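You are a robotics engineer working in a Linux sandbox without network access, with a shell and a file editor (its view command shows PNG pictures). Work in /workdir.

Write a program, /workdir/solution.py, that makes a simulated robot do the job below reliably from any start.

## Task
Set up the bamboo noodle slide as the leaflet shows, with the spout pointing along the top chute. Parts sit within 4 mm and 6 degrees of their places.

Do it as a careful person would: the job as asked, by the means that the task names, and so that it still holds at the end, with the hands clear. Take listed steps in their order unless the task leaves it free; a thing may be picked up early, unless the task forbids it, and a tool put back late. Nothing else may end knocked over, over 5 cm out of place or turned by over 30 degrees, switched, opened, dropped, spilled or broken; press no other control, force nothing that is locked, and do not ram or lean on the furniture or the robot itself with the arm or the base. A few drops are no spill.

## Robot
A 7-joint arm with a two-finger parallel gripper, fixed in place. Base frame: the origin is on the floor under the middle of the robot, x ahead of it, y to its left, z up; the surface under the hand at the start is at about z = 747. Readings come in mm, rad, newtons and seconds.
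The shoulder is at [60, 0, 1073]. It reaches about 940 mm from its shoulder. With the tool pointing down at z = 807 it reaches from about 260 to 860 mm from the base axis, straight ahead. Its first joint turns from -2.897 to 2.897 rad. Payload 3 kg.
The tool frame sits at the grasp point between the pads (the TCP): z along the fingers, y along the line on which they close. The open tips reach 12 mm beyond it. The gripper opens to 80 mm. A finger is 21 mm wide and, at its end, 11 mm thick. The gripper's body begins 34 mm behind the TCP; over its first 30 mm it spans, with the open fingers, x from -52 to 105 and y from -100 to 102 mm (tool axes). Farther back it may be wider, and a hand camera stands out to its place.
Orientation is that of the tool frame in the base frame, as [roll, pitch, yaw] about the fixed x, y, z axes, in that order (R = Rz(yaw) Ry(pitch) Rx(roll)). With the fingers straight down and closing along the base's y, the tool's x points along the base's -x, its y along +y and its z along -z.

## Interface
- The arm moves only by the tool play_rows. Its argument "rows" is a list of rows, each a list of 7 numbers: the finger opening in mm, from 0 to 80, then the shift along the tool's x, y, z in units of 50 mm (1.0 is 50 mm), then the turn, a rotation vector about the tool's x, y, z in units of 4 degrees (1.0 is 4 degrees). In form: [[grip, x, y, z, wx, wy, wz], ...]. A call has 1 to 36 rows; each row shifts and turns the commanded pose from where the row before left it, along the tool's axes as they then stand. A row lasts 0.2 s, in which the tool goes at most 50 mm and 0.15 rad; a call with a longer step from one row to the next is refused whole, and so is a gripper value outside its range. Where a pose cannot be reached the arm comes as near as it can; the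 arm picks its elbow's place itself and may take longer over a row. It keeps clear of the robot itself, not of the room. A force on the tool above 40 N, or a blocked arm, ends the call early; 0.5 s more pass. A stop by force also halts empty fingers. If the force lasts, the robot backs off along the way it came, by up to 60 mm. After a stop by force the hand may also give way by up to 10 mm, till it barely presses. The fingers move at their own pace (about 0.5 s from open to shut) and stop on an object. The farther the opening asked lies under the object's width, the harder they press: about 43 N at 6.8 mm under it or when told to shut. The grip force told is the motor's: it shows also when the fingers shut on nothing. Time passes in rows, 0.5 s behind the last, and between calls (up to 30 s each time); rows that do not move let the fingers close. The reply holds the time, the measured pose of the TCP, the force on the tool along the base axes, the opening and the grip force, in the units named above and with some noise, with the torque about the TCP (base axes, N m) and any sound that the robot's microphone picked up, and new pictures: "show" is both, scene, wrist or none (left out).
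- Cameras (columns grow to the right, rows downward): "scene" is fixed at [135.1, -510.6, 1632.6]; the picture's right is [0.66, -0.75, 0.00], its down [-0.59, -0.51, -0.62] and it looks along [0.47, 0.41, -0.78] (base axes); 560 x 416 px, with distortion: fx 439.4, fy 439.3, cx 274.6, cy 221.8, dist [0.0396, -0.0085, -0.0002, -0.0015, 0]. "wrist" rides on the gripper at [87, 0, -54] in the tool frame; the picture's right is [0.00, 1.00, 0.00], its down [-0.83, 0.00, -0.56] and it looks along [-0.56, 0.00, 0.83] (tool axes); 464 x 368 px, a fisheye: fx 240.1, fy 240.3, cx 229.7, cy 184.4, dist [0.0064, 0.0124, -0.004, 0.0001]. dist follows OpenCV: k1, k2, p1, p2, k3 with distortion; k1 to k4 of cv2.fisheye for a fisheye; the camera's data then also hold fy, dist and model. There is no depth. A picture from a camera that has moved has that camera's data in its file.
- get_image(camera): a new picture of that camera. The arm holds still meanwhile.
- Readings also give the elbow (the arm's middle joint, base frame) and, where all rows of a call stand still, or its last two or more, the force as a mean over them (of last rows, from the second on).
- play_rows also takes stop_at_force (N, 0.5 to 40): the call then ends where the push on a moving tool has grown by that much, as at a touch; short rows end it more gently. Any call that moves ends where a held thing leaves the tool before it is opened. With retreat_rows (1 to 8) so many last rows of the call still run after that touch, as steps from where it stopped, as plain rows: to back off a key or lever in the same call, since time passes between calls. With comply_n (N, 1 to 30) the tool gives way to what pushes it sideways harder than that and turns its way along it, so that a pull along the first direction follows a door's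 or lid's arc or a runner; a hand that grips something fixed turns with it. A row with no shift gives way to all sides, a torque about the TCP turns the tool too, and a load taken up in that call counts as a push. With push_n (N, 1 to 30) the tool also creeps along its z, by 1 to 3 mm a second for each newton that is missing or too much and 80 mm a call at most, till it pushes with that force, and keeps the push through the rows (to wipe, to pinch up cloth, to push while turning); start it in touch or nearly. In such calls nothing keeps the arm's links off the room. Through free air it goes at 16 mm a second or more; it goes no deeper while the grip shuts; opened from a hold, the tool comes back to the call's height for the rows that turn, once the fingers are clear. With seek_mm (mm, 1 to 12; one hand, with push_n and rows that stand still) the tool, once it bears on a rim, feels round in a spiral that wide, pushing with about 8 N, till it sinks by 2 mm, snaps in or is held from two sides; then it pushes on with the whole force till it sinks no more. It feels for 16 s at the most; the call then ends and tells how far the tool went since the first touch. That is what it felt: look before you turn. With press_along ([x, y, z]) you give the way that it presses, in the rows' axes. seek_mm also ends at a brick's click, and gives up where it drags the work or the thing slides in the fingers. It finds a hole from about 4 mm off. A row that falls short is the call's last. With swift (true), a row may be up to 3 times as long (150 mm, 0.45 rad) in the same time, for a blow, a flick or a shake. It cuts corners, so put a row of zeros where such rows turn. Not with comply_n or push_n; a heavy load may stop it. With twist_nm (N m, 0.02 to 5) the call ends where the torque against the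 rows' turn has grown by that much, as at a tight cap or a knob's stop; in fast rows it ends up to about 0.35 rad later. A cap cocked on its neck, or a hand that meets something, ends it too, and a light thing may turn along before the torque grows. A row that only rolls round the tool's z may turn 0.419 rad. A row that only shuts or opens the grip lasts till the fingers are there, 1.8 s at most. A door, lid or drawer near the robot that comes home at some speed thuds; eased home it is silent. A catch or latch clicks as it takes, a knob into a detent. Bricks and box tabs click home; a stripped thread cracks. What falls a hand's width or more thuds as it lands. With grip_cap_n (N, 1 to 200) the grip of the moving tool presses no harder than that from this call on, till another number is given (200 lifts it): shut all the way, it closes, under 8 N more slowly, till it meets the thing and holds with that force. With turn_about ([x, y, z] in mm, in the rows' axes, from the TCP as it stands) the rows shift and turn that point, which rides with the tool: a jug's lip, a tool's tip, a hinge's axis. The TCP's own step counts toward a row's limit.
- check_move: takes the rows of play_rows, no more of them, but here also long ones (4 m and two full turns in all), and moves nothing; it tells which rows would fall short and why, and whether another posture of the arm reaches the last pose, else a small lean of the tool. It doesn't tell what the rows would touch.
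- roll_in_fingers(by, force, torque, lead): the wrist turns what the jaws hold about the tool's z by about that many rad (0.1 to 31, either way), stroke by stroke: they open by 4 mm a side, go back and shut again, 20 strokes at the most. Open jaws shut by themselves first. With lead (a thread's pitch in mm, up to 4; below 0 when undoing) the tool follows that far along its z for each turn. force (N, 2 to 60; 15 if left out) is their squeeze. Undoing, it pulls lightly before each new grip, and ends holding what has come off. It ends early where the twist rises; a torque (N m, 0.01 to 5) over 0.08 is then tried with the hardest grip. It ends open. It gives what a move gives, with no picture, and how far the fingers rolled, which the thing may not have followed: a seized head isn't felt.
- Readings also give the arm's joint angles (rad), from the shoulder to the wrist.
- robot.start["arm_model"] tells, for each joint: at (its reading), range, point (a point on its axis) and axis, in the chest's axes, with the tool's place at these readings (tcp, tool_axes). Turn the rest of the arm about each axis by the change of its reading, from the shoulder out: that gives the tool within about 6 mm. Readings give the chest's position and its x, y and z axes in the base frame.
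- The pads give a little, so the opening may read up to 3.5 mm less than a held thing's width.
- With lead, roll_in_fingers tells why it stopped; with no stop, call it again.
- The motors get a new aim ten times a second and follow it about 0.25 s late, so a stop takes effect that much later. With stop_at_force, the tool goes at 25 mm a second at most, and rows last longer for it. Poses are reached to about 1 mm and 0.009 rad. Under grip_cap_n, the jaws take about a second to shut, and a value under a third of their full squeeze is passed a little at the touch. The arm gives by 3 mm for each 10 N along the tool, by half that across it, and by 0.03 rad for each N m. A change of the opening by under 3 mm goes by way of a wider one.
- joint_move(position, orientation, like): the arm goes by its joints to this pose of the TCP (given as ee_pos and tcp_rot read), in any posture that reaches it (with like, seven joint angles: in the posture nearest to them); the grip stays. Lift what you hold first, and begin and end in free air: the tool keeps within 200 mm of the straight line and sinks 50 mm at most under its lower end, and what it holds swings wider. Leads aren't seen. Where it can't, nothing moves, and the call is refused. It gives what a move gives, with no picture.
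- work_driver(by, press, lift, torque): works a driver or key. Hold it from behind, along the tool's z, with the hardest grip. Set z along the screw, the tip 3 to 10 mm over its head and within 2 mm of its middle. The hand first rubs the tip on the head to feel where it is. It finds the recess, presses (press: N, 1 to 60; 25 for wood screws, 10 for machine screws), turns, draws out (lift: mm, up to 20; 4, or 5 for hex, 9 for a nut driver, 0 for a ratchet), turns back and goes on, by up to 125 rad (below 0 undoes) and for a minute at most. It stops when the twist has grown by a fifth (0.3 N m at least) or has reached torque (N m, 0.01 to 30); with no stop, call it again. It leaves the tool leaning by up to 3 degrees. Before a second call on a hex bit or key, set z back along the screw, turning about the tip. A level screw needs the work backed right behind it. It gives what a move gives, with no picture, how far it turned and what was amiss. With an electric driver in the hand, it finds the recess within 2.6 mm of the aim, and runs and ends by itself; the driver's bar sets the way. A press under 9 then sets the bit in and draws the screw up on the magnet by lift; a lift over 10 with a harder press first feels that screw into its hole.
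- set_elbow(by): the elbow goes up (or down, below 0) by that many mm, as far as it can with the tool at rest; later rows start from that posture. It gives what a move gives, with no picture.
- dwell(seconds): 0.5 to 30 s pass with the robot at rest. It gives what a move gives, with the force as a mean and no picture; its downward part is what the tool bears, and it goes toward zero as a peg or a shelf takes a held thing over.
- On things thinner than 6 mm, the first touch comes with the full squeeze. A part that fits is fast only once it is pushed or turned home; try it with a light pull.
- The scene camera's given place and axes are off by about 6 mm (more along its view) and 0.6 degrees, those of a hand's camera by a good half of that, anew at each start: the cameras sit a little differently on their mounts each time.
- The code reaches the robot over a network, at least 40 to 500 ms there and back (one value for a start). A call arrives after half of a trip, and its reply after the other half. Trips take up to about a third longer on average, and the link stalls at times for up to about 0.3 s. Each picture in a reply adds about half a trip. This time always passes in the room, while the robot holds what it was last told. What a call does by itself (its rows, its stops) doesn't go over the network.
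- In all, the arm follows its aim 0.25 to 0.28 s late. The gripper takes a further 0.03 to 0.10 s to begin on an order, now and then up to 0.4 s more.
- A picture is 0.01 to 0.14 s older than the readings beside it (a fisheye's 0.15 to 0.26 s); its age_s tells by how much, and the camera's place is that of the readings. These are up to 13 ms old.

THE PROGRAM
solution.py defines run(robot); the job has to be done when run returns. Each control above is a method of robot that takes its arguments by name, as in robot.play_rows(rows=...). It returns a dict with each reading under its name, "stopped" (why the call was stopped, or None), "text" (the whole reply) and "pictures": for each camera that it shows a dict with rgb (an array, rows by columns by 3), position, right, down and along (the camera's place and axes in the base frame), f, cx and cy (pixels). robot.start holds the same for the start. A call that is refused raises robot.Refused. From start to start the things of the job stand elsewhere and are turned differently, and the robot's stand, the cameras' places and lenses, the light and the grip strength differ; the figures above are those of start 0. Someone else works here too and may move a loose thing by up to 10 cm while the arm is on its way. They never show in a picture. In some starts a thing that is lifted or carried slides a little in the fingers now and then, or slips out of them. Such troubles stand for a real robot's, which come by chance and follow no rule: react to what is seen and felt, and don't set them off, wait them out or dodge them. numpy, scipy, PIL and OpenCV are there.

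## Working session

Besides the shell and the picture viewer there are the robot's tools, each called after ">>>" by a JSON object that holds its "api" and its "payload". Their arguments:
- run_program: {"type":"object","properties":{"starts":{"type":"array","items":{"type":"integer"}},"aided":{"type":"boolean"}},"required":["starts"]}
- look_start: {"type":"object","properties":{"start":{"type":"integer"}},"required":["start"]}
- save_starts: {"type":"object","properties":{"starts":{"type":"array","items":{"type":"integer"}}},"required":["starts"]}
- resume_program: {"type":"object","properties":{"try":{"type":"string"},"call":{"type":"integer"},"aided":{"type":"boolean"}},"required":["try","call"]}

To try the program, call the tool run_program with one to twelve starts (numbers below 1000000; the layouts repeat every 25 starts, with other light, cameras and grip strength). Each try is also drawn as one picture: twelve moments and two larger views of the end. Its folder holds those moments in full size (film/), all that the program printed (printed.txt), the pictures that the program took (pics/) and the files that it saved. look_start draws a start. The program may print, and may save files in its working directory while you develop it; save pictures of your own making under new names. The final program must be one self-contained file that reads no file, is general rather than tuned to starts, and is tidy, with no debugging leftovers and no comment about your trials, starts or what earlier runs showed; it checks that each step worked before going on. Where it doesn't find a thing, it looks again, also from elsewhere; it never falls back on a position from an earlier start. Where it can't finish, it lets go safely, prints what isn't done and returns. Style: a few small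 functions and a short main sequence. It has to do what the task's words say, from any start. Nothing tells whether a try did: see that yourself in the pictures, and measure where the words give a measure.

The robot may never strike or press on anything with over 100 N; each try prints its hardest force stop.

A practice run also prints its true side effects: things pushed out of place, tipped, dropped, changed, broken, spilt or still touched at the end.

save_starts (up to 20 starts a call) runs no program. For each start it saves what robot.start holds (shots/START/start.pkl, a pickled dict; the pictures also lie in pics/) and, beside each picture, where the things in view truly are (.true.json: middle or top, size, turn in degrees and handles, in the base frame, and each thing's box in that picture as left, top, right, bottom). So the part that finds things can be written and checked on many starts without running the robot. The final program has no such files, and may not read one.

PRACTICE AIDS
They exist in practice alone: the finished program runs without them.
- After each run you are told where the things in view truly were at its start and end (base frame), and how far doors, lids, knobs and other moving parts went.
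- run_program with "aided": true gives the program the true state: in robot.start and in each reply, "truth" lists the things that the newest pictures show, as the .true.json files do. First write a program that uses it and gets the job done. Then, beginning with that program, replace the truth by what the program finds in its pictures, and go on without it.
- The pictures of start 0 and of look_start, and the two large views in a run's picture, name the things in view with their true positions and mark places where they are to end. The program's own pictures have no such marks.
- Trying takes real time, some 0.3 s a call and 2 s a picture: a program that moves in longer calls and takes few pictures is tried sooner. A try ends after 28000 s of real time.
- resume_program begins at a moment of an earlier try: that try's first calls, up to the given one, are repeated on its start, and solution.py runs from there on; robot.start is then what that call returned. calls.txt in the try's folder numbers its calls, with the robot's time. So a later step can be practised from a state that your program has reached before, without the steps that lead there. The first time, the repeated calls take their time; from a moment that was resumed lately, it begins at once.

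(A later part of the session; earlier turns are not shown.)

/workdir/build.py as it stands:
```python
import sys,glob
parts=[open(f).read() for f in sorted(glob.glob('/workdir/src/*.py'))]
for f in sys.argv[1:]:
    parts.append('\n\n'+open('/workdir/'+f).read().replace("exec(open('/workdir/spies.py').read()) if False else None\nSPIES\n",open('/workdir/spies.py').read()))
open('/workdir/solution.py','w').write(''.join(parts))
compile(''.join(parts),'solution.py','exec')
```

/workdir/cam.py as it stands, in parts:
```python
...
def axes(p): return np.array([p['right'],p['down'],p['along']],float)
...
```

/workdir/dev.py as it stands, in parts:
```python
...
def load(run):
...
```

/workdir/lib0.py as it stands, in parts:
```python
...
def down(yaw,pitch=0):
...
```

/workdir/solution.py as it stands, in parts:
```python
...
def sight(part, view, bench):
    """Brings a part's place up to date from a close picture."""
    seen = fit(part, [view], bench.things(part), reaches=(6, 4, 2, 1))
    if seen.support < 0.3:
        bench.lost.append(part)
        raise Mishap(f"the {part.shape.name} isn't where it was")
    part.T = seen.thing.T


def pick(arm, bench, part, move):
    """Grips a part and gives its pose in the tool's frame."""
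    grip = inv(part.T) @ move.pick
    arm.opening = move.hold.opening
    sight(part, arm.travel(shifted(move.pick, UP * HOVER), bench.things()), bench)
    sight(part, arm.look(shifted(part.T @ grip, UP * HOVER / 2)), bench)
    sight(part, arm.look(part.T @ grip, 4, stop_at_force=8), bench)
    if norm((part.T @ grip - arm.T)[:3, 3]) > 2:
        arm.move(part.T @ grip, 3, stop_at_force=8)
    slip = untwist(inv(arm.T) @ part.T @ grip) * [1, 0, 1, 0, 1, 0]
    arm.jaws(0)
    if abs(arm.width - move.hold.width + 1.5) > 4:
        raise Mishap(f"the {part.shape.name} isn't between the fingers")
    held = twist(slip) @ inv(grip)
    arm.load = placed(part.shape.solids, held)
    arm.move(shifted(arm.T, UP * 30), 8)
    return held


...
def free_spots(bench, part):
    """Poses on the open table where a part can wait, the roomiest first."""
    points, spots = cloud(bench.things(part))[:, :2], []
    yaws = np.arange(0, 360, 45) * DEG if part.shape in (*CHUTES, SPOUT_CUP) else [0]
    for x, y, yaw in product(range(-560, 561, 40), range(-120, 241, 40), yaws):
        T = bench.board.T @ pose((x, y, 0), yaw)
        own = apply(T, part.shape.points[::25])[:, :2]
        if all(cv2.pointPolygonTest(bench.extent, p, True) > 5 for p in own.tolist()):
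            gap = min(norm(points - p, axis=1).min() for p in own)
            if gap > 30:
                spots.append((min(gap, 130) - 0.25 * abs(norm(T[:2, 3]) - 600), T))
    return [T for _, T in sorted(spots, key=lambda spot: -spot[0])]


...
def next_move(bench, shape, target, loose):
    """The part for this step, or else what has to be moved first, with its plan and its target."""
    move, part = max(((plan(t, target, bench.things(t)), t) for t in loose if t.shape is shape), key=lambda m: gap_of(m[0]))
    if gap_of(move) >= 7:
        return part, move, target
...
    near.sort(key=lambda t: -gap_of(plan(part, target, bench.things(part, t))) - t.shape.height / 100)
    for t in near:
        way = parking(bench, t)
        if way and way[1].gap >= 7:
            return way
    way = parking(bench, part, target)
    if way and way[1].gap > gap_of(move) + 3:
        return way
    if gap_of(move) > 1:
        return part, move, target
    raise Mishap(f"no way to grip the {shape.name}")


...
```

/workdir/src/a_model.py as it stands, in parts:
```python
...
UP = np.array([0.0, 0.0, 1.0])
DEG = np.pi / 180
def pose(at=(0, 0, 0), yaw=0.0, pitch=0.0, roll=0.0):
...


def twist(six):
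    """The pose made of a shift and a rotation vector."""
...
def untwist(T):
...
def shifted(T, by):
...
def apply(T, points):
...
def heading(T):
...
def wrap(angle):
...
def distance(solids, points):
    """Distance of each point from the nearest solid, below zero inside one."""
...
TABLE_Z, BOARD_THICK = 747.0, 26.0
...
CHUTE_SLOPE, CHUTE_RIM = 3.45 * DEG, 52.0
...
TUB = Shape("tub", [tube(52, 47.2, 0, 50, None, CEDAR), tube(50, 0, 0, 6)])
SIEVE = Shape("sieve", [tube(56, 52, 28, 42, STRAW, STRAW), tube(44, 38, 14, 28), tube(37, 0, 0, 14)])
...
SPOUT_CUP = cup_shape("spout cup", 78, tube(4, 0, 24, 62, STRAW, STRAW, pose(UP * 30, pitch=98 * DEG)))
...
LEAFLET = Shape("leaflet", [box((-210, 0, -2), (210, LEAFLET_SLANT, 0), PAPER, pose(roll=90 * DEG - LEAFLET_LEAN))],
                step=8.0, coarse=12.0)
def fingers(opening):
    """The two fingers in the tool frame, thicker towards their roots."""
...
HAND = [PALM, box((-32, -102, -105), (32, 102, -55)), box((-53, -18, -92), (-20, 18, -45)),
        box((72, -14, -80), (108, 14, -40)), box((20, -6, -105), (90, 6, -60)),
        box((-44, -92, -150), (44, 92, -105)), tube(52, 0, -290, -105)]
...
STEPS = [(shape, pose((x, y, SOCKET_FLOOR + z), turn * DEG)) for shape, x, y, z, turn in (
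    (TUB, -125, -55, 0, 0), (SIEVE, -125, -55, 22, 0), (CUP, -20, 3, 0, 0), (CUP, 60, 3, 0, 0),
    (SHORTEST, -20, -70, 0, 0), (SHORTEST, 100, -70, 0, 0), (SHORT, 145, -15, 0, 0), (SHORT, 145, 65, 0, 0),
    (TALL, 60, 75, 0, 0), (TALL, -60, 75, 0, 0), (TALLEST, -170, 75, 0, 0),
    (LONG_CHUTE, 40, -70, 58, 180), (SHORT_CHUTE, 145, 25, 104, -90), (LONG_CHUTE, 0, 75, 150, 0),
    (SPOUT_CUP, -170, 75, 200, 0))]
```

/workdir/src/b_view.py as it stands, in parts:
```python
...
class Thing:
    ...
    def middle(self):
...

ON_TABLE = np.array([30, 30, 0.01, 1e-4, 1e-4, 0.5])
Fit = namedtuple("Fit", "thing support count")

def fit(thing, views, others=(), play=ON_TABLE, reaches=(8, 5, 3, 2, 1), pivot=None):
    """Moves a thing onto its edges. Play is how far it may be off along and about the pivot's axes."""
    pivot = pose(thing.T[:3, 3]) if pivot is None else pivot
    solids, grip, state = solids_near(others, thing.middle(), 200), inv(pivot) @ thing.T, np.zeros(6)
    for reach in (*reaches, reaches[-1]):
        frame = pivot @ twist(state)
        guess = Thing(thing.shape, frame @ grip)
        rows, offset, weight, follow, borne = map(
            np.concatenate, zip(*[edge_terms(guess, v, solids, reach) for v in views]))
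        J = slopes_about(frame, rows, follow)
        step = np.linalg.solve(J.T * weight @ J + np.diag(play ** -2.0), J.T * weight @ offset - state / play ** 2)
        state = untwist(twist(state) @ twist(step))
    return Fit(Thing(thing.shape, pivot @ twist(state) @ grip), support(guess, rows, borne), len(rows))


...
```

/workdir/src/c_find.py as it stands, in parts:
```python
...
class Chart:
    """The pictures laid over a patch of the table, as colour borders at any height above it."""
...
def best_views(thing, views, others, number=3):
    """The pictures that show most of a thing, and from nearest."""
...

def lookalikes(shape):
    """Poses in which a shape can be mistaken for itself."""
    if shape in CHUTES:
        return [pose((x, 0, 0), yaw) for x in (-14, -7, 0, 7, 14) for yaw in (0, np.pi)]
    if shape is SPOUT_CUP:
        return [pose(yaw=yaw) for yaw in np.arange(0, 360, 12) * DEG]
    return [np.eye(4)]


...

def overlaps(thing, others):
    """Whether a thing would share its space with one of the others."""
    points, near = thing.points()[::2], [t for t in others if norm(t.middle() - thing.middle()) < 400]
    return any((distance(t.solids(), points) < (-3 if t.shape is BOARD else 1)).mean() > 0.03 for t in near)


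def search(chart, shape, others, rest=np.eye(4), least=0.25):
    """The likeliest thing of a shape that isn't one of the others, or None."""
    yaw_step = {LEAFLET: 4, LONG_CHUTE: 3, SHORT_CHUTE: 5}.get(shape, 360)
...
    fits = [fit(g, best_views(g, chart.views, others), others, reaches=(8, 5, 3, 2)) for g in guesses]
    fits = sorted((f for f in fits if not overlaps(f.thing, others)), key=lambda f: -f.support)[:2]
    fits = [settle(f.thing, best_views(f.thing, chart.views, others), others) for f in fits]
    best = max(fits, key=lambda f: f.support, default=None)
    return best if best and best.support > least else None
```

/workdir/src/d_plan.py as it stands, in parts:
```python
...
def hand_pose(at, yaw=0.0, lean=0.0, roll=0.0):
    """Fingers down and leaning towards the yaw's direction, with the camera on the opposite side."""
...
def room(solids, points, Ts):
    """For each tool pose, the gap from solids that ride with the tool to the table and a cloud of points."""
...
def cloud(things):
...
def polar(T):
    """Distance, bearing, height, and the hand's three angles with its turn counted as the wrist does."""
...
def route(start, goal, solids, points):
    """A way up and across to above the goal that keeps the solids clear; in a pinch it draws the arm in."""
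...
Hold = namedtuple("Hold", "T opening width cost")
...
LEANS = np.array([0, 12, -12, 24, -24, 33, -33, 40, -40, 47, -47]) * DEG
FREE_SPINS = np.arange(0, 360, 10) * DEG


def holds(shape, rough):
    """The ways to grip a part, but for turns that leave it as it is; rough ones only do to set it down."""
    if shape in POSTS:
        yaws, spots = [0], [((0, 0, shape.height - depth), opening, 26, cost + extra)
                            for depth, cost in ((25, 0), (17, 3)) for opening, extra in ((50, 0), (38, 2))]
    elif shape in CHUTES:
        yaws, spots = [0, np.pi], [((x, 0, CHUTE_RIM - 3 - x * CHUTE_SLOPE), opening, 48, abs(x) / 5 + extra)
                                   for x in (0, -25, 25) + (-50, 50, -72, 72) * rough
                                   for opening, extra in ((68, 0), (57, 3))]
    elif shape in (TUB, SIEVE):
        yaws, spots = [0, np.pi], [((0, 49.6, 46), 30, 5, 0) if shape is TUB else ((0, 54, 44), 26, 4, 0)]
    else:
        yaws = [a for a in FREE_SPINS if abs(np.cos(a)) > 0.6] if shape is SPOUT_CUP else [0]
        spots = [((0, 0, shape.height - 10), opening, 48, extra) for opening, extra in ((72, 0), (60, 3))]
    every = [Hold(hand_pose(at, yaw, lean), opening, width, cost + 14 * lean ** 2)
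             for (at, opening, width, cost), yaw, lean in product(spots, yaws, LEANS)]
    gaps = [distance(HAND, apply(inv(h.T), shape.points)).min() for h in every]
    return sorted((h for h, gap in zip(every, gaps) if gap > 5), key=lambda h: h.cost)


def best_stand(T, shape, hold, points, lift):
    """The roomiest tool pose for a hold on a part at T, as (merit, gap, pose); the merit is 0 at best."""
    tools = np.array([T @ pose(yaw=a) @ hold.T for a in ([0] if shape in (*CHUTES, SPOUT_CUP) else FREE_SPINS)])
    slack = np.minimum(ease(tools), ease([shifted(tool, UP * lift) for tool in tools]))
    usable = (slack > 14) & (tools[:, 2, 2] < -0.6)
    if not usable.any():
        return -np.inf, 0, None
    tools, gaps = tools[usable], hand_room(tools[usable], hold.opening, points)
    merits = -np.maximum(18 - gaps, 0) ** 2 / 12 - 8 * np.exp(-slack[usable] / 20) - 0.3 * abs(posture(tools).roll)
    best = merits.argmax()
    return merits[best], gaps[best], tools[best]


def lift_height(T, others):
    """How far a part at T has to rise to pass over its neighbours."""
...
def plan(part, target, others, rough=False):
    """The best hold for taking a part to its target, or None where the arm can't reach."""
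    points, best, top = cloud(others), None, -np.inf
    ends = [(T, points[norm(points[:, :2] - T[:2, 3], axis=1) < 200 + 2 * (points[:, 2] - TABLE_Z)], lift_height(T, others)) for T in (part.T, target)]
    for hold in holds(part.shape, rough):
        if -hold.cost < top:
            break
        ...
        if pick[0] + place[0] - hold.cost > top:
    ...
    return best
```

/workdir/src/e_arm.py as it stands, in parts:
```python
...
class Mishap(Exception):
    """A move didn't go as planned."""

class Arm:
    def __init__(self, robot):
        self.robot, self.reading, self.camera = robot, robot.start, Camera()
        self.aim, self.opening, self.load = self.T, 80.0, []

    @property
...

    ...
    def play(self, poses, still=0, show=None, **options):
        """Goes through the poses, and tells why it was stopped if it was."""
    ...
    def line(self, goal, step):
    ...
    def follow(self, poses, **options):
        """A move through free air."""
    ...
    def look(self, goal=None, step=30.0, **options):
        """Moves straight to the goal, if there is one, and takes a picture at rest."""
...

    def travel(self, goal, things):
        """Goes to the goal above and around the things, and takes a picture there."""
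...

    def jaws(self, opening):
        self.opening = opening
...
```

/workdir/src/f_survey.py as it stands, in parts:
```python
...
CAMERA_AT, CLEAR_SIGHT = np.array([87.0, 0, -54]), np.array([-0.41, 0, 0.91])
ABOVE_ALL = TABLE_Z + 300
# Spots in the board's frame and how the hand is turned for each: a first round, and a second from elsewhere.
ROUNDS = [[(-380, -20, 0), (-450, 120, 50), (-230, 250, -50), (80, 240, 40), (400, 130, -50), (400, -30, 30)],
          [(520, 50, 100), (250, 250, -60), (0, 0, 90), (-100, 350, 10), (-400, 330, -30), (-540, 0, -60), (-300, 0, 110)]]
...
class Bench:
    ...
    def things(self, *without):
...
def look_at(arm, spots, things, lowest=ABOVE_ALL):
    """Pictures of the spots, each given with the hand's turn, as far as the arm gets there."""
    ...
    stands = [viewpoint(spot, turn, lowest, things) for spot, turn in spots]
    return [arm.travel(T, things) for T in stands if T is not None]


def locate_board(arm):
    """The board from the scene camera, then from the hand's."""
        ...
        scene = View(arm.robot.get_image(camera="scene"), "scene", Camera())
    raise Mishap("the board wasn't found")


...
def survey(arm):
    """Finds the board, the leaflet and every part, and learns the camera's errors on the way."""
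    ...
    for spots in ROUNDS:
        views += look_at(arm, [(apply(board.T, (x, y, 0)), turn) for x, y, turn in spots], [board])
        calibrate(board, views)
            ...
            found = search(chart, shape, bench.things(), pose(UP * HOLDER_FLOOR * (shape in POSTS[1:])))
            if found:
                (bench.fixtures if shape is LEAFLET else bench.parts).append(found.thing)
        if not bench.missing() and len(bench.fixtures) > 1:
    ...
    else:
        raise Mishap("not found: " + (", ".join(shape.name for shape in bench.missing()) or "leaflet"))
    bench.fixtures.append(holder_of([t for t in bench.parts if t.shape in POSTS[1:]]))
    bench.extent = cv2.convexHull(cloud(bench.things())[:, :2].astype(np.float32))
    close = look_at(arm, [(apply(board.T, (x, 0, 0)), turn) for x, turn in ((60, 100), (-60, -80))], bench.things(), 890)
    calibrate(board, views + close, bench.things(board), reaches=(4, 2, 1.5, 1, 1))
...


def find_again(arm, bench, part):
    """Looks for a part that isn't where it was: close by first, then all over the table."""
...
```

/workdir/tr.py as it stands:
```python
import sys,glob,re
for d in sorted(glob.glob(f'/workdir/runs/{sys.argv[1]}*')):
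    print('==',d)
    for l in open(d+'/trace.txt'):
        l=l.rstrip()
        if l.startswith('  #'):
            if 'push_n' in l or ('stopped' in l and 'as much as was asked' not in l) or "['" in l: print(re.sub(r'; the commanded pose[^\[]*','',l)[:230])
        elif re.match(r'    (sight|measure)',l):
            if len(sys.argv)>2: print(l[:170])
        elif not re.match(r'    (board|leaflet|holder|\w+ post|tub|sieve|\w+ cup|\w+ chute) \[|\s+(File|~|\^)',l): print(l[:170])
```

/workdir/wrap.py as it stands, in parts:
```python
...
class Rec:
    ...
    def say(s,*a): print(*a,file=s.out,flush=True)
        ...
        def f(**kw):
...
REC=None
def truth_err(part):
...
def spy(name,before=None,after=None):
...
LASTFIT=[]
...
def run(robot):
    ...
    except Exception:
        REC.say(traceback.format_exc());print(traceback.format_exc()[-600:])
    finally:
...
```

```bash
cd /workdir && python - <<'EOF'
s=open('src/d_plan.py').read()
a=s.index('def holds');b=s.index('def best_stand')
s=s[:a]+'''def grip_spots(shape, rough):
    """Where a part is gripped, as (place, opening, width, cost), and at which turns of the hand."""
    if shape in POSTS:
        return [((0, 0, shape.height - depth), opening, 26, cost + extra)
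                for depth, cost in ((25, 0), (17, 3)) for opening, extra in ((50, 0), (38, 2))], [0]
    if shape in CHUTES:
        return [((x, 0, CHUTE_RIM - 3 - x * CHUTE_SLOPE), opening, 48, abs(x) / 5 + extra)
                for x in (0, -25, 25) + (-50, 50, -72, 72) * rough for opening, extra in ((68, 0), (57, 3))], [0, np.pi]
    if shape in (TUB, SIEVE):
        return [((0, 49.6, 46), 30, 5, 0) if shape is TUB else ((0, 54, 44), 26, 4, 0)], [0, np.pi]
    return ([((0, 0, shape.height - 10), opening, 48, extra) for opening, extra in ((72, 0), (60, 3))],
            FREE_SPINS[::2] if shape is SPOUT_CUP else [0])


def holds(part, rough):
    """The ways to grip a part, but for turns that leave it as it is; rough ones only do to set it down."""
    shape, leans = part.shape, LEANS
    spots, yaws = grip_spots(shape, rough)
    if lies(part):
        width, leans = spots[0][2], np.array([38, 45, 52, 60, 90, -90]) * DEG
        spots = [((-7 if width < 30 else 0, 0, shape.height * share - 12), width + extra, width, cost)
                 for share, extra, cost in ((0.85, 24, 0), (0.85, 12, 2), (0.6, 24, 1), (0.6, 12, 3))]
    every = [Hold(pose(yaw=yaw) @ hand_pose(at, 0, lean), opening, width, cost + 14 * min(lean, 0.8) ** 2
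                  + 6 * (shape is SPOUT_CUP and np.cos(yaw) > 0.4))
             for (at, opening, width, cost), yaw, lean in product(spots, yaws, leans)] if shape not in (TUB, SIEVE) else [
        Hold(hand_pose(at, yaw, lean), opening, width, cost + 14 * lean ** 2)
        for (at, opening, width, cost), yaw, lean in product(spots, yaws, leans)]
    return every


'''+s[b:]
open('/tmp/x','w').write(s)
EOF
python - <<'EOF'
s=open('/workdir/src/d_plan.py').read()
a=s.index('def holds');b=s.index('def best_stand')
s=s[:a]+'''def lies(part):
    return part.T[2, 2] < 0.7


def grips(part, rough):
    """Where a part can be gripped, as (place, the hand's turn, width, cost); rough grips only do to set it down."""
    shape, top = part.shape, part.shape.height
    if shape in (TUB, SIEVE):
        return [((0, 49.6, 46) if shape is TUB else (0, 54, 44), yaw, 5, 0) for yaw in (0, np.pi)]
    if shape in CHUTES:
        return [((x, 0, CHUTE_RIM - 3 - x * CHUTE_SLOPE), yaw, 48, abs(x) / 5)
                for x in (0, -25, 25) + (-50, 50, -72, 72) * rough for yaw in (0, np.pi)]
    if shape in POSTS:
        spots = [(-7, 0, top - 30), (-7, 0, top / 2)] if lies(part) else [(0, 0, top - 25), (0, 0, top - 17)]
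        return [(at, 0, 26, 3 * i) for i, at in enumerate(spots)]
    yaws = FREE_SPINS[::2] if shape is SPOUT_CUP else [np.pi]
    return [((0, 0, top - (18 if lies(part) else 10)), yaw, 48, 6 * (np.cos(yaw) > 0.4)) for yaw in yaws]


def holds(part, rough):
    """The ways to hold a part, the best first, but for turns that leave the part as it is."""
    every = [Hold(hand_pose(at, yaw, lean), width + spare, width, cost + extra + 14 * min(lean ** 2, 0.7))
             for (at, yaw, width, cost), lean, (spare, extra)
             in product(grips(part, rough), LYING_LEANS if lies(part) else LEANS, ((22, 0), (10, 3)))]
    gaps = [distance(HAND, apply(inv(h.T), part.shape.points)).min() for h in every]
    return sorted((h for h, gap in zip(every, gaps) if gap > 5), key=lambda h: h.cost)


'''+s[b:]
s=s.replace("holds(part.shape, rough)","holds(part, rough)")
s=s.replace("FREE_SPINS = ","LYING_LEANS = np.array([38, 45, 52, 60, 90, -90, -45, -52, -60]) * DEG\nFREE_SPINS = ")
s=s.replace("(tools[:, 2, 2] < -0.6)","(tools[:, 2, 2] < -0.55)")
open('/workdir/src/d_plan.py','w').write(s)

s=open('/workdir/src/c_find.py').read()
a=s.index('def lookalikes');b=s.index('def overlaps')
s=s[:a]+'''def lookalikes(thing):
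    """Poses, in its own frame, in which a thing can be mistaken for itself."""
    shape, poses = thing.shape, [np.eye(4)]
    if shape in CHUTES:
        return [pose((x, 0, 0), yaw) for x in (-14, -7, 0, 7, 14) for yaw in (0, np.pi)]
    if lies(thing):
        poses = [pose(UP * z) @ T for z in (-12, -6, 0, 6, 12) for T in (np.eye(4), pose(UP * shape.height, roll=np.pi))]
    if shape is SPOUT_CUP:
        poses = [T @ pose(yaw=yaw) for T in poses[len(poses) // 2 - 1:][:2] for yaw in np.arange(0, 360, 12) * DEG]
    return poses


def settle(thing, views, others, play):
    """The best fit near a rough pose."""
    trials = [fit(Thing(thing.shape, thing.T @ T), views, others, play, (4, 2)) for T in lookalikes(thing)]
    return fit(max(trials, key=lambda f: f.support).thing, views, others, play, (3, 2, 1))


'''+s[b:]
a=s.index('def search')
s=s[:a]+'''def search(chart, shape, others, rest, play=ON_TABLE):
    """The likeliest thing of a shape that lies as the rest pose says and isn't one of the others."""
    yaw_step = 360 if rest[2, 2] > 0.9 and shape not in (LEAFLET, *CHUTES) else min(500 / shape.size, 12)
    guesses = list(islice((g for g in chart.guesses(shape, rest, yaw_step, 40) if not overlaps(g, others)), 4))
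    fits = [fit(g, best_views(g, chart.views, others), others, play, (8, 5, 3, 2)) for g in guesses]
    fits = sorted((f for f in fits if not overlaps(f.thing, others)), key=lambda f: -f.support)[:2]
    fits = [settle(f.thing, best_views(f.thing, chart.views, others), others, play) for f in fits]
    return max(fits, key=lambda f: f.support, default=Fit(None, 0.0, 0))
'''
open('/workdir/src/c_find.py','w').write(s)

s=open('/workdir/src/b_view.py').read()
s=s.replace("pivot = pose(thing.T[:3, 3]) if pivot is None","pivot = pose(thing.middle()) if pivot is None")
s=s.replace("ON_TABLE = np.array([30, 30, 0.01, 1e-4, 1e-4, 0.5])","ON_TABLE = np.array([30, 30, 0.01, 1e-4, 1e-4, 0.5])\nANYHOW = np.array([30, 30, 5, 0.1, 0.1, 0.5])")
s=s.replace('''    """Moves a thing onto its edges. Play is how far it may be off along and about the pivot's axes."""
''','''    """Moves a thing onto its edges. Play is how far it may be off along and about the pivot's axes."""
''')
open('/workdir/src/b_view.py','w').write(s)

s=open('/workdir/src/f_survey.py').read()
s=s.replace('''            if found:
                (bench''','''            if found.support > FAINT:
                (bench''')
s=s.replace("ABOVE_ALL = TABLE_Z + 300","ABOVE_ALL, FAINT = TABLE_Z + 300, 0.27")
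a=s.index('def find_again')
s=s[:a]+'''def rests(shape):
    """How a part may come to lie, on the table or on the board."""
    ways = [np.eye(4)]
    if shape not in (TUB, SIEVE, *CHUTES):
        ways.append(pose((-shape.height / 2, 0, shape.solids[0].outer), pitch=90 * DEG))
    return [shifted(T, UP * z) for T in ways for z in (0, BOARD_THICK)]


def refit(part, views, bench, play=ON_TABLE):
    others = bench.things(part)
    return fit(part, best_views(part, views, others), others, play, (6, 4, 2, 1))


def review(bench, views):
    """Notes as lost the parts that the pictures should show and don't."""
    for part in bench.parts:
        near = [view for view in views if norm(view.T[:3, 3] - part.middle()) < 420]
        if near and part not in bench.lost:
            seen = refit(part, near, bench)
            if seen.count > 100 and (seen.support < FAINT or norm(seen.thing.middle() - part.middle()) > 5):
                bench.lost.append(part)


def find_again(bench, part, chart):
    others = bench.things(*bench.lost)
    fits = [search(chart, part.shape, others, rest, ANYHOW) for rest in rests(part.shape)]
    best = max([refit(part, chart.views, bench, ANYHOW), *fits], key=lambda f: f.support * (f.count > 60))
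    if best.support > FAINT + 0.05:
        part.T = best.thing.T
        bench.lost.remove(part)


def take_stock(arm, bench):
    """Looks for lost parts: where they were last, then all over the table, then from elsewhere."""
    views, close = [], [(np.r_[t.T[:2, 3], TABLE_Z], turn) for t in bench.lost for turn in (0, 70, -70)]
    for spots, lowest in [(close, TABLE_Z + 230)] + [(spots_of(bench.board, r), ABOVE_ALL) for r in ROUNDS]:
        views += look_at(arm, spots, bench.things(*bench.lost), lowest)
        if views:
            review(bench, views)
            chart = Chart(views, bench.board.T @ pose((0, 100, 0)), 680, 380)
            for part in sorted(bench.lost, key=lambda t: -t.shape.size):
                find_again(bench, part, chart)
            if not bench.lost:
                return
    raise Defeat("not found: " + ", ".join(t.shape.name for t in bench.lost))
'''
s=s.replace("[(apply(board.T, (x, y, 0)), turn) for x, y, turn in spots]","spots_of(board, spots)")
s=s.replace('''def locate_board''','''def spots_of(board, spots):
    return [(apply(board.T, (x, y, 0)), turn) for x, y, turn in spots]


def locate_board''')
s=s.replace("look_at(arm, [(apply(board.T, (x, 0, 0)), turn) for x, turn in ((60, 100), (-60, -80))],","look_at(arm, spots_of(board, [(60, 0, 100), (-60, 0, -80)]),")
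s=s.replace('raise Mishap("the board','raise Defeat("the board').replace('raise Mishap("not found','raise Defeat("not found')
s=s.replace("    return [arm.travel(T, things) for T in stands if T is not None]","    return [arm.look(T) for T in stands if T is not None and arm.cross(T, things)]")
open('/workdir/src/f_survey.py','w').write(s)

s=open('/workdir/src/e_arm.py').read()
s=s.replace('''class Arm:''','''class Defeat(Exception):
    """The job can't be finished."""


class Arm:''')
s=s.replace("self.aim, self.opening, self.load = self.T, 80.0, []","self.aim, self.opening, self.load = self.T, 80.0, None")
a=s.index("    def travel");b=s.index("    def jaws")
s=s[:a]+'''    def cross(self, goal, things):
        """Goes up and across to above the goal, if there is a free way."""
        solids = HAND + fingers(max(self.width, self.opening)) + (self.load.solids() if self.load else [])
        way = route(self.aim, goal, solids, cloud(things))
        if way:
            self.follow(way)
        return bool(way)

'''+s[b:]
open('/workdir/src/e_arm.py','w').write(s)
EOF
cat > src/g_job.py <<'EOF'


# ---------------------------------------------------------------- moving a part

HOVER = 55.0
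IN_HAND = np.array([2, 1.5, 2, 0.008, 0.02, 0.008])
STANDING = np.array([2, 2, 1, 0.004, 0.004, 0.006])


def sight(part, view, bench):
    """Brings a part's place up to date from a close picture."""
    seen = refit(part, [view], bench)
    if seen.support < FAINT:
        bench.lost.append(part)
        raise Mishap(f"the {part.shape.name} isn't where it was")
    part.T = seen.thing.T


def pick(arm, bench, part, move):
    """Grips a part, looking again on the way down, and lifts it."""
    grip = inv(part.T) @ move.pick
    arm.opening = move.hold.opening
    if not arm.cross(shifted(move.pick, UP * HOVER), bench.things()):
        raise Mishap(f"no free way to the {part.shape.name}")
    for height in (HOVER, HOVER / 2):
        sight(part, arm.look(shifted(part.T @ grip, UP * height)), bench)
    sight(part, arm.look(part.T @ grip, 4, stop_at_force=8), bench)
    if norm((part.T @ grip - arm.T)[:3, 3]) > 2.5:
        arm.move(part.T @ grip, 3, stop_at_force=8)
    askew = untwist(inv(arm.T) @ part.T @ grip) * [1, 0, 1, 0, 1, 0]
    arm.jaws(0)
    if abs(arm.width - move.hold.width + 1.5) > 3 or arm.width < 1.5:
        arm.jaws(move.hold.opening)
        bench.lost.append(part)
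        raise Mishap(f"the {part.shape.name} isn't between the fingers")
    arm.load = Thing(part.shape, twist(askew) @ inv(grip))
    arm.move(shifted(arm.T, UP * 30), 8)


def measure(arm, bench, part, view):
    """Finds how the part sits in the fingers, where it may have slid, and the board in the same picture."""
    others = bench.things(part)

    def fitted(slide, play, reaches):
        return fit(Thing(part.shape, view.tool @ slide @ arm.load.T), [view], others, play, reaches, view.tool)

    seen = fitted(np.eye(4), IN_HAND, (5, 3, 2, 1))
    if seen.support < 0.45:
        slides = [pose((x, 0, z), pitch=a * DEG) for x, z, a in product((-6, 0, 6), (-6, 0, 6, 12), range(-18, 19, 6))]
        seen = max([seen] + [fitted(T, IN_HAND * [3, 1, 3, 1, 4, 1], (5, 3, 2, 1)) for T in slides], key=lambda f: f.support)
    if seen.support < FAINT:
        raise Mishap(f"the {part.shape.name} can't be seen in the fingers")
    part.T, arm.load.T = seen.thing.T, inv(view.tool) @ seen.thing.T
    return fit(bench.board, [view], others[1:], STANDING, (3, 2, 1)).thing.T


def bring_over(arm, bench, part, hold, target, above):
    """Carries the held part to above its target, with the hand turned where it has room."""
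    others = bench.things(part)
    for _ in range(3):
        hold = hold._replace(T=inv(arm.load.T))
        _, gap, stand = best_stand(target, part.shape, hold, cloud(others), lift_height(target, others))
        if gap < 1 or not arm.cross(shifted(stand, UP * (above + 20)), others):
            raise Mishap(f"no room to set the {part.shape.name} down")
        measure(arm, bench, part, arm.look())
        slide = untwist(hold.T @ arm.load.T if False else arm.load.T @ hold.T)
        if norm(slide[:3]) < 6 and norm(slide[3:]) < 4 * DEG:
            return stand @ inv(hold.T)
    raise Mishap(f"the {part.shape.name} keeps sliding")


def align(arm, bench, part, target, above):
    """Lowers the held part to just over its place, by sight, and gives the tool's pose that seats it."""
    seated = target @ inv(arm.load.T)
    for extra in (12, 4, 0, 0, 0):
        board = measure(arm, bench, part, arm.look(shifted(seated, UP * (above + extra)), 20))
        seated = board @ inv(bench.board.T) @ target @ inv(arm.load.T)
        error = untwist(inv(part.T) @ shifted(seated, UP * (above + extra)) @ arm.load.T)
        if extra < 10 and norm(error[:2]) < 0.9 and norm(error[3:]) < 0.012:
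            break
    return seated


def insert(arm, seated, socket):
    """Feeds the held part down by touch, feeling for the socket if it lands on the rim."""
    arm.play(arm.line(shifted(seated, -UP * 4), 2), stop_at_force=4)
    if socket and arm.T[2, 3] - seated[2, 3] > 3 and arm.width > 1.5:
        arm.play([], still=10, push_n=8, seek_mm=4, press_along=[float(v) for v in -arm.T[2, :3]])
    if arm.width < 1.5:
        raise Mishap("the part slipped out")
    return arm.T[2, 3] - seated[2, 3] < (3.5 if socket else 8)


def put(arm, bench, part, hold, target):
    """Sets the held part into its place, lets go and looks at it."""
    socket = target[2, 3] > TABLE_Z + 2 and target[2, 2] > 0.9 and np.abs(target[2, 3] - TABLE_Z - 13) != 0
    above = 25 if target[2, 3] < TABLE_Z + 40 else 18
    target = bring_over(arm, bench, part, hold, target, above)
    for _ in range(3):
        if insert(arm, align(arm, bench, part, target, above), socket):
            break
        arm.move(shifted(arm.T, UP * 20), 5)
    else:
        raise Mishap(f"the {part.shape.name} doesn't go in")
    arm.load, part.T = None, target
    arm.jaws(hold.opening)
    sight(part, arm.look(shifted(arm.T, UP * HOVER), 12), bench)


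def carry(arm, bench, part, move, target):
    """Takes a part to its target. If that fails, it goes back where it was, or is noted as lost."""
    origin = part.T
    try:
        pick(arm, bench, part, move)
        put(arm, bench, part, move.hold, target)
    except Mishap:
        if arm.load and arm.width > 1.5:
            put(arm, bench, part, move.hold, origin)
        raise
    finally:
        if arm.load:
            part.T = arm.T @ arm.load.T
            bench.lost.append(part)
            free_hand(arm)


def free_hand(arm):
    """Lowers whatever the fingers still hold until it rests, and opens them."""
    if arm.load and arm.width > 1.5:
        arm.play(arm.line(shifted(arm.T, UP * (TABLE_Z + 15 - arm.T[2, 3])), 3), stop_at_force=4)
        arm.jaws(min(80.0, arm.width + 14))
    arm.load = None
    arm.play(arm.line(shifted(arm.T, UP * 40), 10))


# ---------------------------------------------------------------- choosing the next move

def gap_of(move):
    return move.gap if move else -100


def free_spots(bench, part, rest):
    """Poses on the open table where a part can wait, the roomiest first."""
    points, spots = cloud(bench.things(part))[::2, :2], []
    turns = np.arange(0, 360, 45) * DEG if part.shape in (*CHUTES, SPOUT_CUP) or rest[2, 2] < 0.7 else [0]
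    for x, y, turn in product(range(-560, 561, 40), range(-120, 241, 40), turns):
        T = bench.board.T @ pose((x, y, 0), turn) @ rest
        own = apply(T, part.shape.points[::len(part.shape.points) // 12])[:, :2]
        if all(cv2.pointPolygonTest(bench.extent, p, True) > 5 for p in own.tolist()):
            gap = min(norm(points - p, axis=1).min() for p in own)
            if gap > 30:
                spots.append((min(gap, 130) - 0.25 * abs(norm(T[:2, 3]) - 600), T))
    return [T for _, T in sorted(spots, key=lambda spot: -spot[0])]


def parking(bench, part, rest=np.eye(4), onward=None):
    """A move that sets a part down on the open table, such that it can go on to an onward pose."""
    others = bench.things(part)
    for T in free_spots(bench, part, rest)[:12]:
        if onward is None or gap_of(plan(Thing(part.shape, T), onward(T), others)) > 9:
            move = plan(part, T, others, rough=True)
            if gap_of(move) > 1:
                return part, move, T
    return None


def stand_up(bench, part):
    """A move that stands a lying part up, or else lays it where that can be done."""
    way = parking(bench, part) or parking(bench, part, rests(part.shape)[-2], lambda T: pose((*T[:2, 3], TABLE_Z)))
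    if way is None:
        raise Defeat(f"the {part.shape.name} has fallen where it can't be gripped")
    return way


def next_move(bench, shape, target, loose):
    """The part for this step, or else what has to be moved first, with its plan and its target."""
    for part in filter(lies, loose):
        return stand_up(bench, part)
    move, part = max(((plan(t, target, bench.things(t)), t) for t in loose if t.shape is shape),
                     key=lambda m: min(gap_of(m[0]), 20) + 100 * (norm(m[1].T[:2, 3] - target[:2, 3]) < 60))
    if gap_of(move) >= 7:
        return part, move, target
    near = [t for t in loose if t.shape in POSTS and t.shape.height > shape.height and norm(t.middle() - part.middle()) < 330]
    near.sort(key=lambda t: -gap_of(plan(part, target, bench.things(part, t))) - t.shape.height / 100)
    for t in near:
        way = parking(bench, t)
        if way and way[1].gap >= 7:
            return way
    way = parking(bench, part, onward=lambda T: target)
    if way and way[1].gap > gap_of(move) + 3:
        return way
    if gap_of(move) > 1:
        return part, move, target
    raise Defeat(f"no way to grip the {shape.name}")


def build(arm, bench):
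    """Does the first step that isn't done, again and again, until all are."""
    for _ in range(36):
        placed = bench.placed()
        if None not in placed:
            return
        shape, spot = STEPS[placed.index(None)]
        try:
            carry(arm, bench, *next_move(bench, shape, bench.board.T @ spot, [t for t in bench.parts if t not in placed]))
        except Mishap:
            take_stock(arm, bench)
    raise Defeat("too many mishaps")


def run(robot):
    arm = Arm(robot)
    bench = survey(arm)
    build(arm, bench)
    arm.move(shifted(arm.T, UP * 60))
EOF
python - <<'EOF'
s=open('/workdir/src/g_job.py').read()
s=s.replace("untwist(hold.T @ arm.load.T if False else arm.load.T @ hold.T)","untwist(arm.load.T @ hold.T)")
s=s.replace(" and np.abs(target[2, 3] - TABLE_Z - 13) != 0","")
open('/workdir/src/g_job.py','w').write(s)
EOF
cat > spies.py <<'EOF'
def rel(bench,T): return apply(inv(bench.board.T),T[:3,3]).round().astype(int)
spy('carry',before=lambda arm,bench,part,move,target:REC.say(f"CARRY #{len(REC.log)-1} {part.shape.name} {rel(bench,part.T)}{' lying' if lies(part) else ''} to {rel(bench,target)} gap {move.gap:.0f} pick {np.degrees(polar(move.pick)[3:5]).round()} place {np.degrees(polar(move.place)[3:5]).round()} cost {move.hold.cost:.1f}"))
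spy('sight',after=lambda r,part,*a:REC.say(f"    sight {LASTFIT[-1].support:.2f}/{LASTFIT[-1].count}",truth_err(part)))
OLD=[0]
spy('measure',before=lambda arm,*a:OLD.__setitem__(0,arm.load.T.copy()),after=lambda r,arm,bench,part,view:REC.say(f"    measure {LASTFIT[-2].support:.2f}/{LASTFIT[-2].count} d",untwist(arm.load.T@inv(OLD[0]))*[1,1,1,57,57,57],truth_err(part),f'| board {LASTFIT[-1].support:.2f}',untwist(inv(bench.board.T)@r)*[1,1,1,57,57,57]))
spy('insert',after=lambda r,arm,seated,*a:REC.say("    insert",r,arm.T[:3,3]-seated[:3,3]))
spy('survey',after=lambda b,arm:(REC.say('SURVEY mount',untwist(arm.camera.mount)*[1,1,1,57,57,57],arm.camera.tint,truth_err(b.board)),[REC.say('   ',t.shape.name,apply(inv(b.board.T),t.T[:3,3]),round(wrap(heading(t.T)-heading(b.board.T))/DEG)) for t in b.things()]))
spy('find_again',after=lambda r,bench,part,chart:REC.say('FIND',part.shape.name,'lost' if part in bench.lost else 'found',rel(bench,part.T),truth_err(part)))
_mi=Mishap.__init__
Mishap.__init__=lambda s,*a:(REC.say('MISHAP',*a,f'(last fit {LASTFIT[-1].support:.2f}/{LASTFIT[-1].count})'),_mi(s,*a))[1]
EOF
sed -i 's/print(traceback.format_exc()\[-600:\])/print(traceback.format_exc().strip().split(chr(10))[-1])/' wrap.py; python build.py wrap.py
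```

```text
(no output)
```

>>> {"api": "run_program", "payload": {"starts": [0], "aided": true}}

```text
start 0: the program ran to its end; ended at 530 s after 170 calls; force stops 0; side effects: none; picture: runs/014_start0/film.png
truly, at the start (base frame, mm): socket board middle [591.0, 0.0, 760.0], turned -90.0 degrees; shortest bamboo post middle [861.0, 4.0, 782.0], turned -39.0 degrees; shortest bamboo post middle [776.0, -233.0, 782.0], turned -169.0 degrees; short bamboo post middle [759.0, 0.0, 809.0], turned -90.0 degrees; short bamboo post middle [760.0, -168.0, 809.0], turned -90.0 degrees; tall bamboo post middle [758.0, 168.0, 832.0], turned -90.0 degrees; tall bamboo post middle [759.0, -56.0, 832.0], turned -90.0 degrees; tallest bamboo post middle [759.0, 56.0, 857.0], turned -90.0 degrees; long bamboo chute middle [581.0, 264.0, 777.0], turned 2.0 degrees; short bamboo chute middle [608.0, 343.0, 776.0], turned -180.0 degrees; long bamboo chute middle [660.0, 414.0, 777.0], turned 179.0 degrees; bamboo dipping cup middle [768.0, -383.0, 774.0], turned -85.0 degrees; bamboo dipping cup middle [620.0, -421.0, 774.0], turned 9.0 degrees; bamboo spout cup middle [498.0, -430.0, 786.0], turned -83.0 degrees; small cedar tub middle [521.0, -293.0, 772.0], turned -114.0 degrees; woven noodle sieve middle [678.0, -278.0, 768.0], turned -93.0 degrees
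truly, at the end (base frame, mm): socket board middle [585.0, 0.0, 760.0], turned -90.0 degrees; shortest bamboo post middle [861.0, 4.0, 782.0], turned -39.0 degrees; shortest bamboo post middle [515.0, 19.0, 790.0], turned -124.0 degrees; short bamboo post middle [759.0, 0.0, 809.0], turned -90.0 degrees; short bamboo post middle [760.0, -168.0, 809.0], turned -89.0 degrees; tall bamboo post middle [758.0, 168.0, 832.0], turned -90.0 degrees; tall bamboo post middle [759.0, -56.0, 832.0], turned -90.0 degrees; tallest bamboo post middle [759.0, 56.0, 857.0], turned -90.0 degrees; long bamboo chute middle [581.0, 264.0, 777.0], turned 2.0 degrees; short bamboo chute middle [608.0, 343.0, 776.0], turned -180.0 degrees; long bamboo chute middle [660.0, 414.0, 777.0], turned 179.0 degrees; bamboo dipping cup middle [588.0, 20.0, 782.0], turned 15.0 degrees; bamboo dipping cup middle [588.0, -59.0, 782.0], turned 20.0 degrees; bamboo spout cup middle [498.0, -430.0, 786.0], turned -83.0 degrees; small cedar tub middle [531.0, 126.0, 780.0], turned -63.0 degrees; woven noodle sieve middle [531.0, 125.0, 798.0], turned -56.0 degrees
<run_path>.Defeat: not found: tub
cpu 69
```

```bash
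cd /workdir && python tr.py 014
```

```text
== /workdir/runs/014_start0
SURVEY mount [ 3.1 -0.6  1.1  0.4  0.1  0.2] [-0.1 -0.3] est-true [ 0.9  0.5 -0. ] tilt 0.0/0 yaw -0.2
CARRY #18 tub [294 -70   0] to [-125  -55    8] gap 29 pick [-7.  0.] place [ 2. -0.] cost 0.0
    insert True [0.4 1.4 1.7]
CARRY #34 sieve [278  87   0] to [-125  -55   30] gap 19 pick [-4.  0.] place [ 2. -0.] cost 0.0
    insert True [-0.7  0.4  1.8]
CARRY #50 dipping cup [383 178   0] to [-20   3   8] gap 20 pick [-3. 12.] place [68. 12.] cost 0.6
  #63 n10 {'push_n': 8, 'seek_mm': 4} [591.2  22.2 799.2] F [-1.5 -5.1 12.2] w 46.2   ['the tool went since the first touch: [-3.3, 0.3, -0.2]']
    insert True [-3.5  0.7  1.1]
CARRY #65 dipping cup [-20  -1   8] to [-20   3   8] gap 17 pick [-22.   0.] place [-22.   0.] cost 0.0
    insert True [0.3 0.8 1.6]
CARRY #79 dipping cup [421  29   0] to [60  3  8] gap 24 pick [-6.  0.] place [-24.   0.] cost 0.0
  #91 n10 {'push_n': 8, 'seek_mm': 4} [590.3 -62.3 802.2] F [-0.4 -0.1  1.6] w 46.9  stopped in row 10: it sank and bears again, or is held from two sides['the tool went since the first touch: [-2.2, 0.8, 0.8]']
    insert True [-1.4 -0.6  2.2]
CARRY #93 dipping cup [62  0  8] to [60  3  8] gap 24 pick [-24.   0.] place [-24.   0.] cost 0.0
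    insert True [0.7 1.5 1.4]
CARRY #106 shortest post [233 185   0] to [-20 -70   8] gap 9 pick [-23.   0.] place [48. -0.] cost 0.0
  #118 n10 {'push_n': 8, 'seek_mm': 4} [514.1  19.2 799.3] F [ 2.3 -2.7  7.3] w 24.7   ['the tool went since the first touch: [-3.3, 1.0, -0.1]']
    insert True [-2.8  1.8  0.5]
CARRY #120 shortest post [-21 -75   8] to [-20 -70   8] gap 19 pick [47. -0.] place [48. -0.] cost 0.0
    insert True [1.1 0.3 0.2]
MISHAP the shortest post isn't where it was (last fit 0.26/98)
FIND tub lost [-126  -54    8] est-true [ 7.   0.8 -0. ] tilt 0.0/0
FIND shortest post found [-18 -77   7] est-true [ 0.5  0.2 -0.5] tilt 1.3/0
FIND tub lost [-126  -54    8] est-true [ 7.   0.8 -0. ] tilt 0.0/0
FIND tub lost [-126  -54    8] est-true [ 7.   0.8 -0. ] tilt 0.0/0
Traceback (most recent call last):
<run_path>.Mishap: the shortest post isn't where it was

During handling of the above exception, another exception occurred:

Traceback (most recent call last):
<run_path>.Defeat: not found: tub
```

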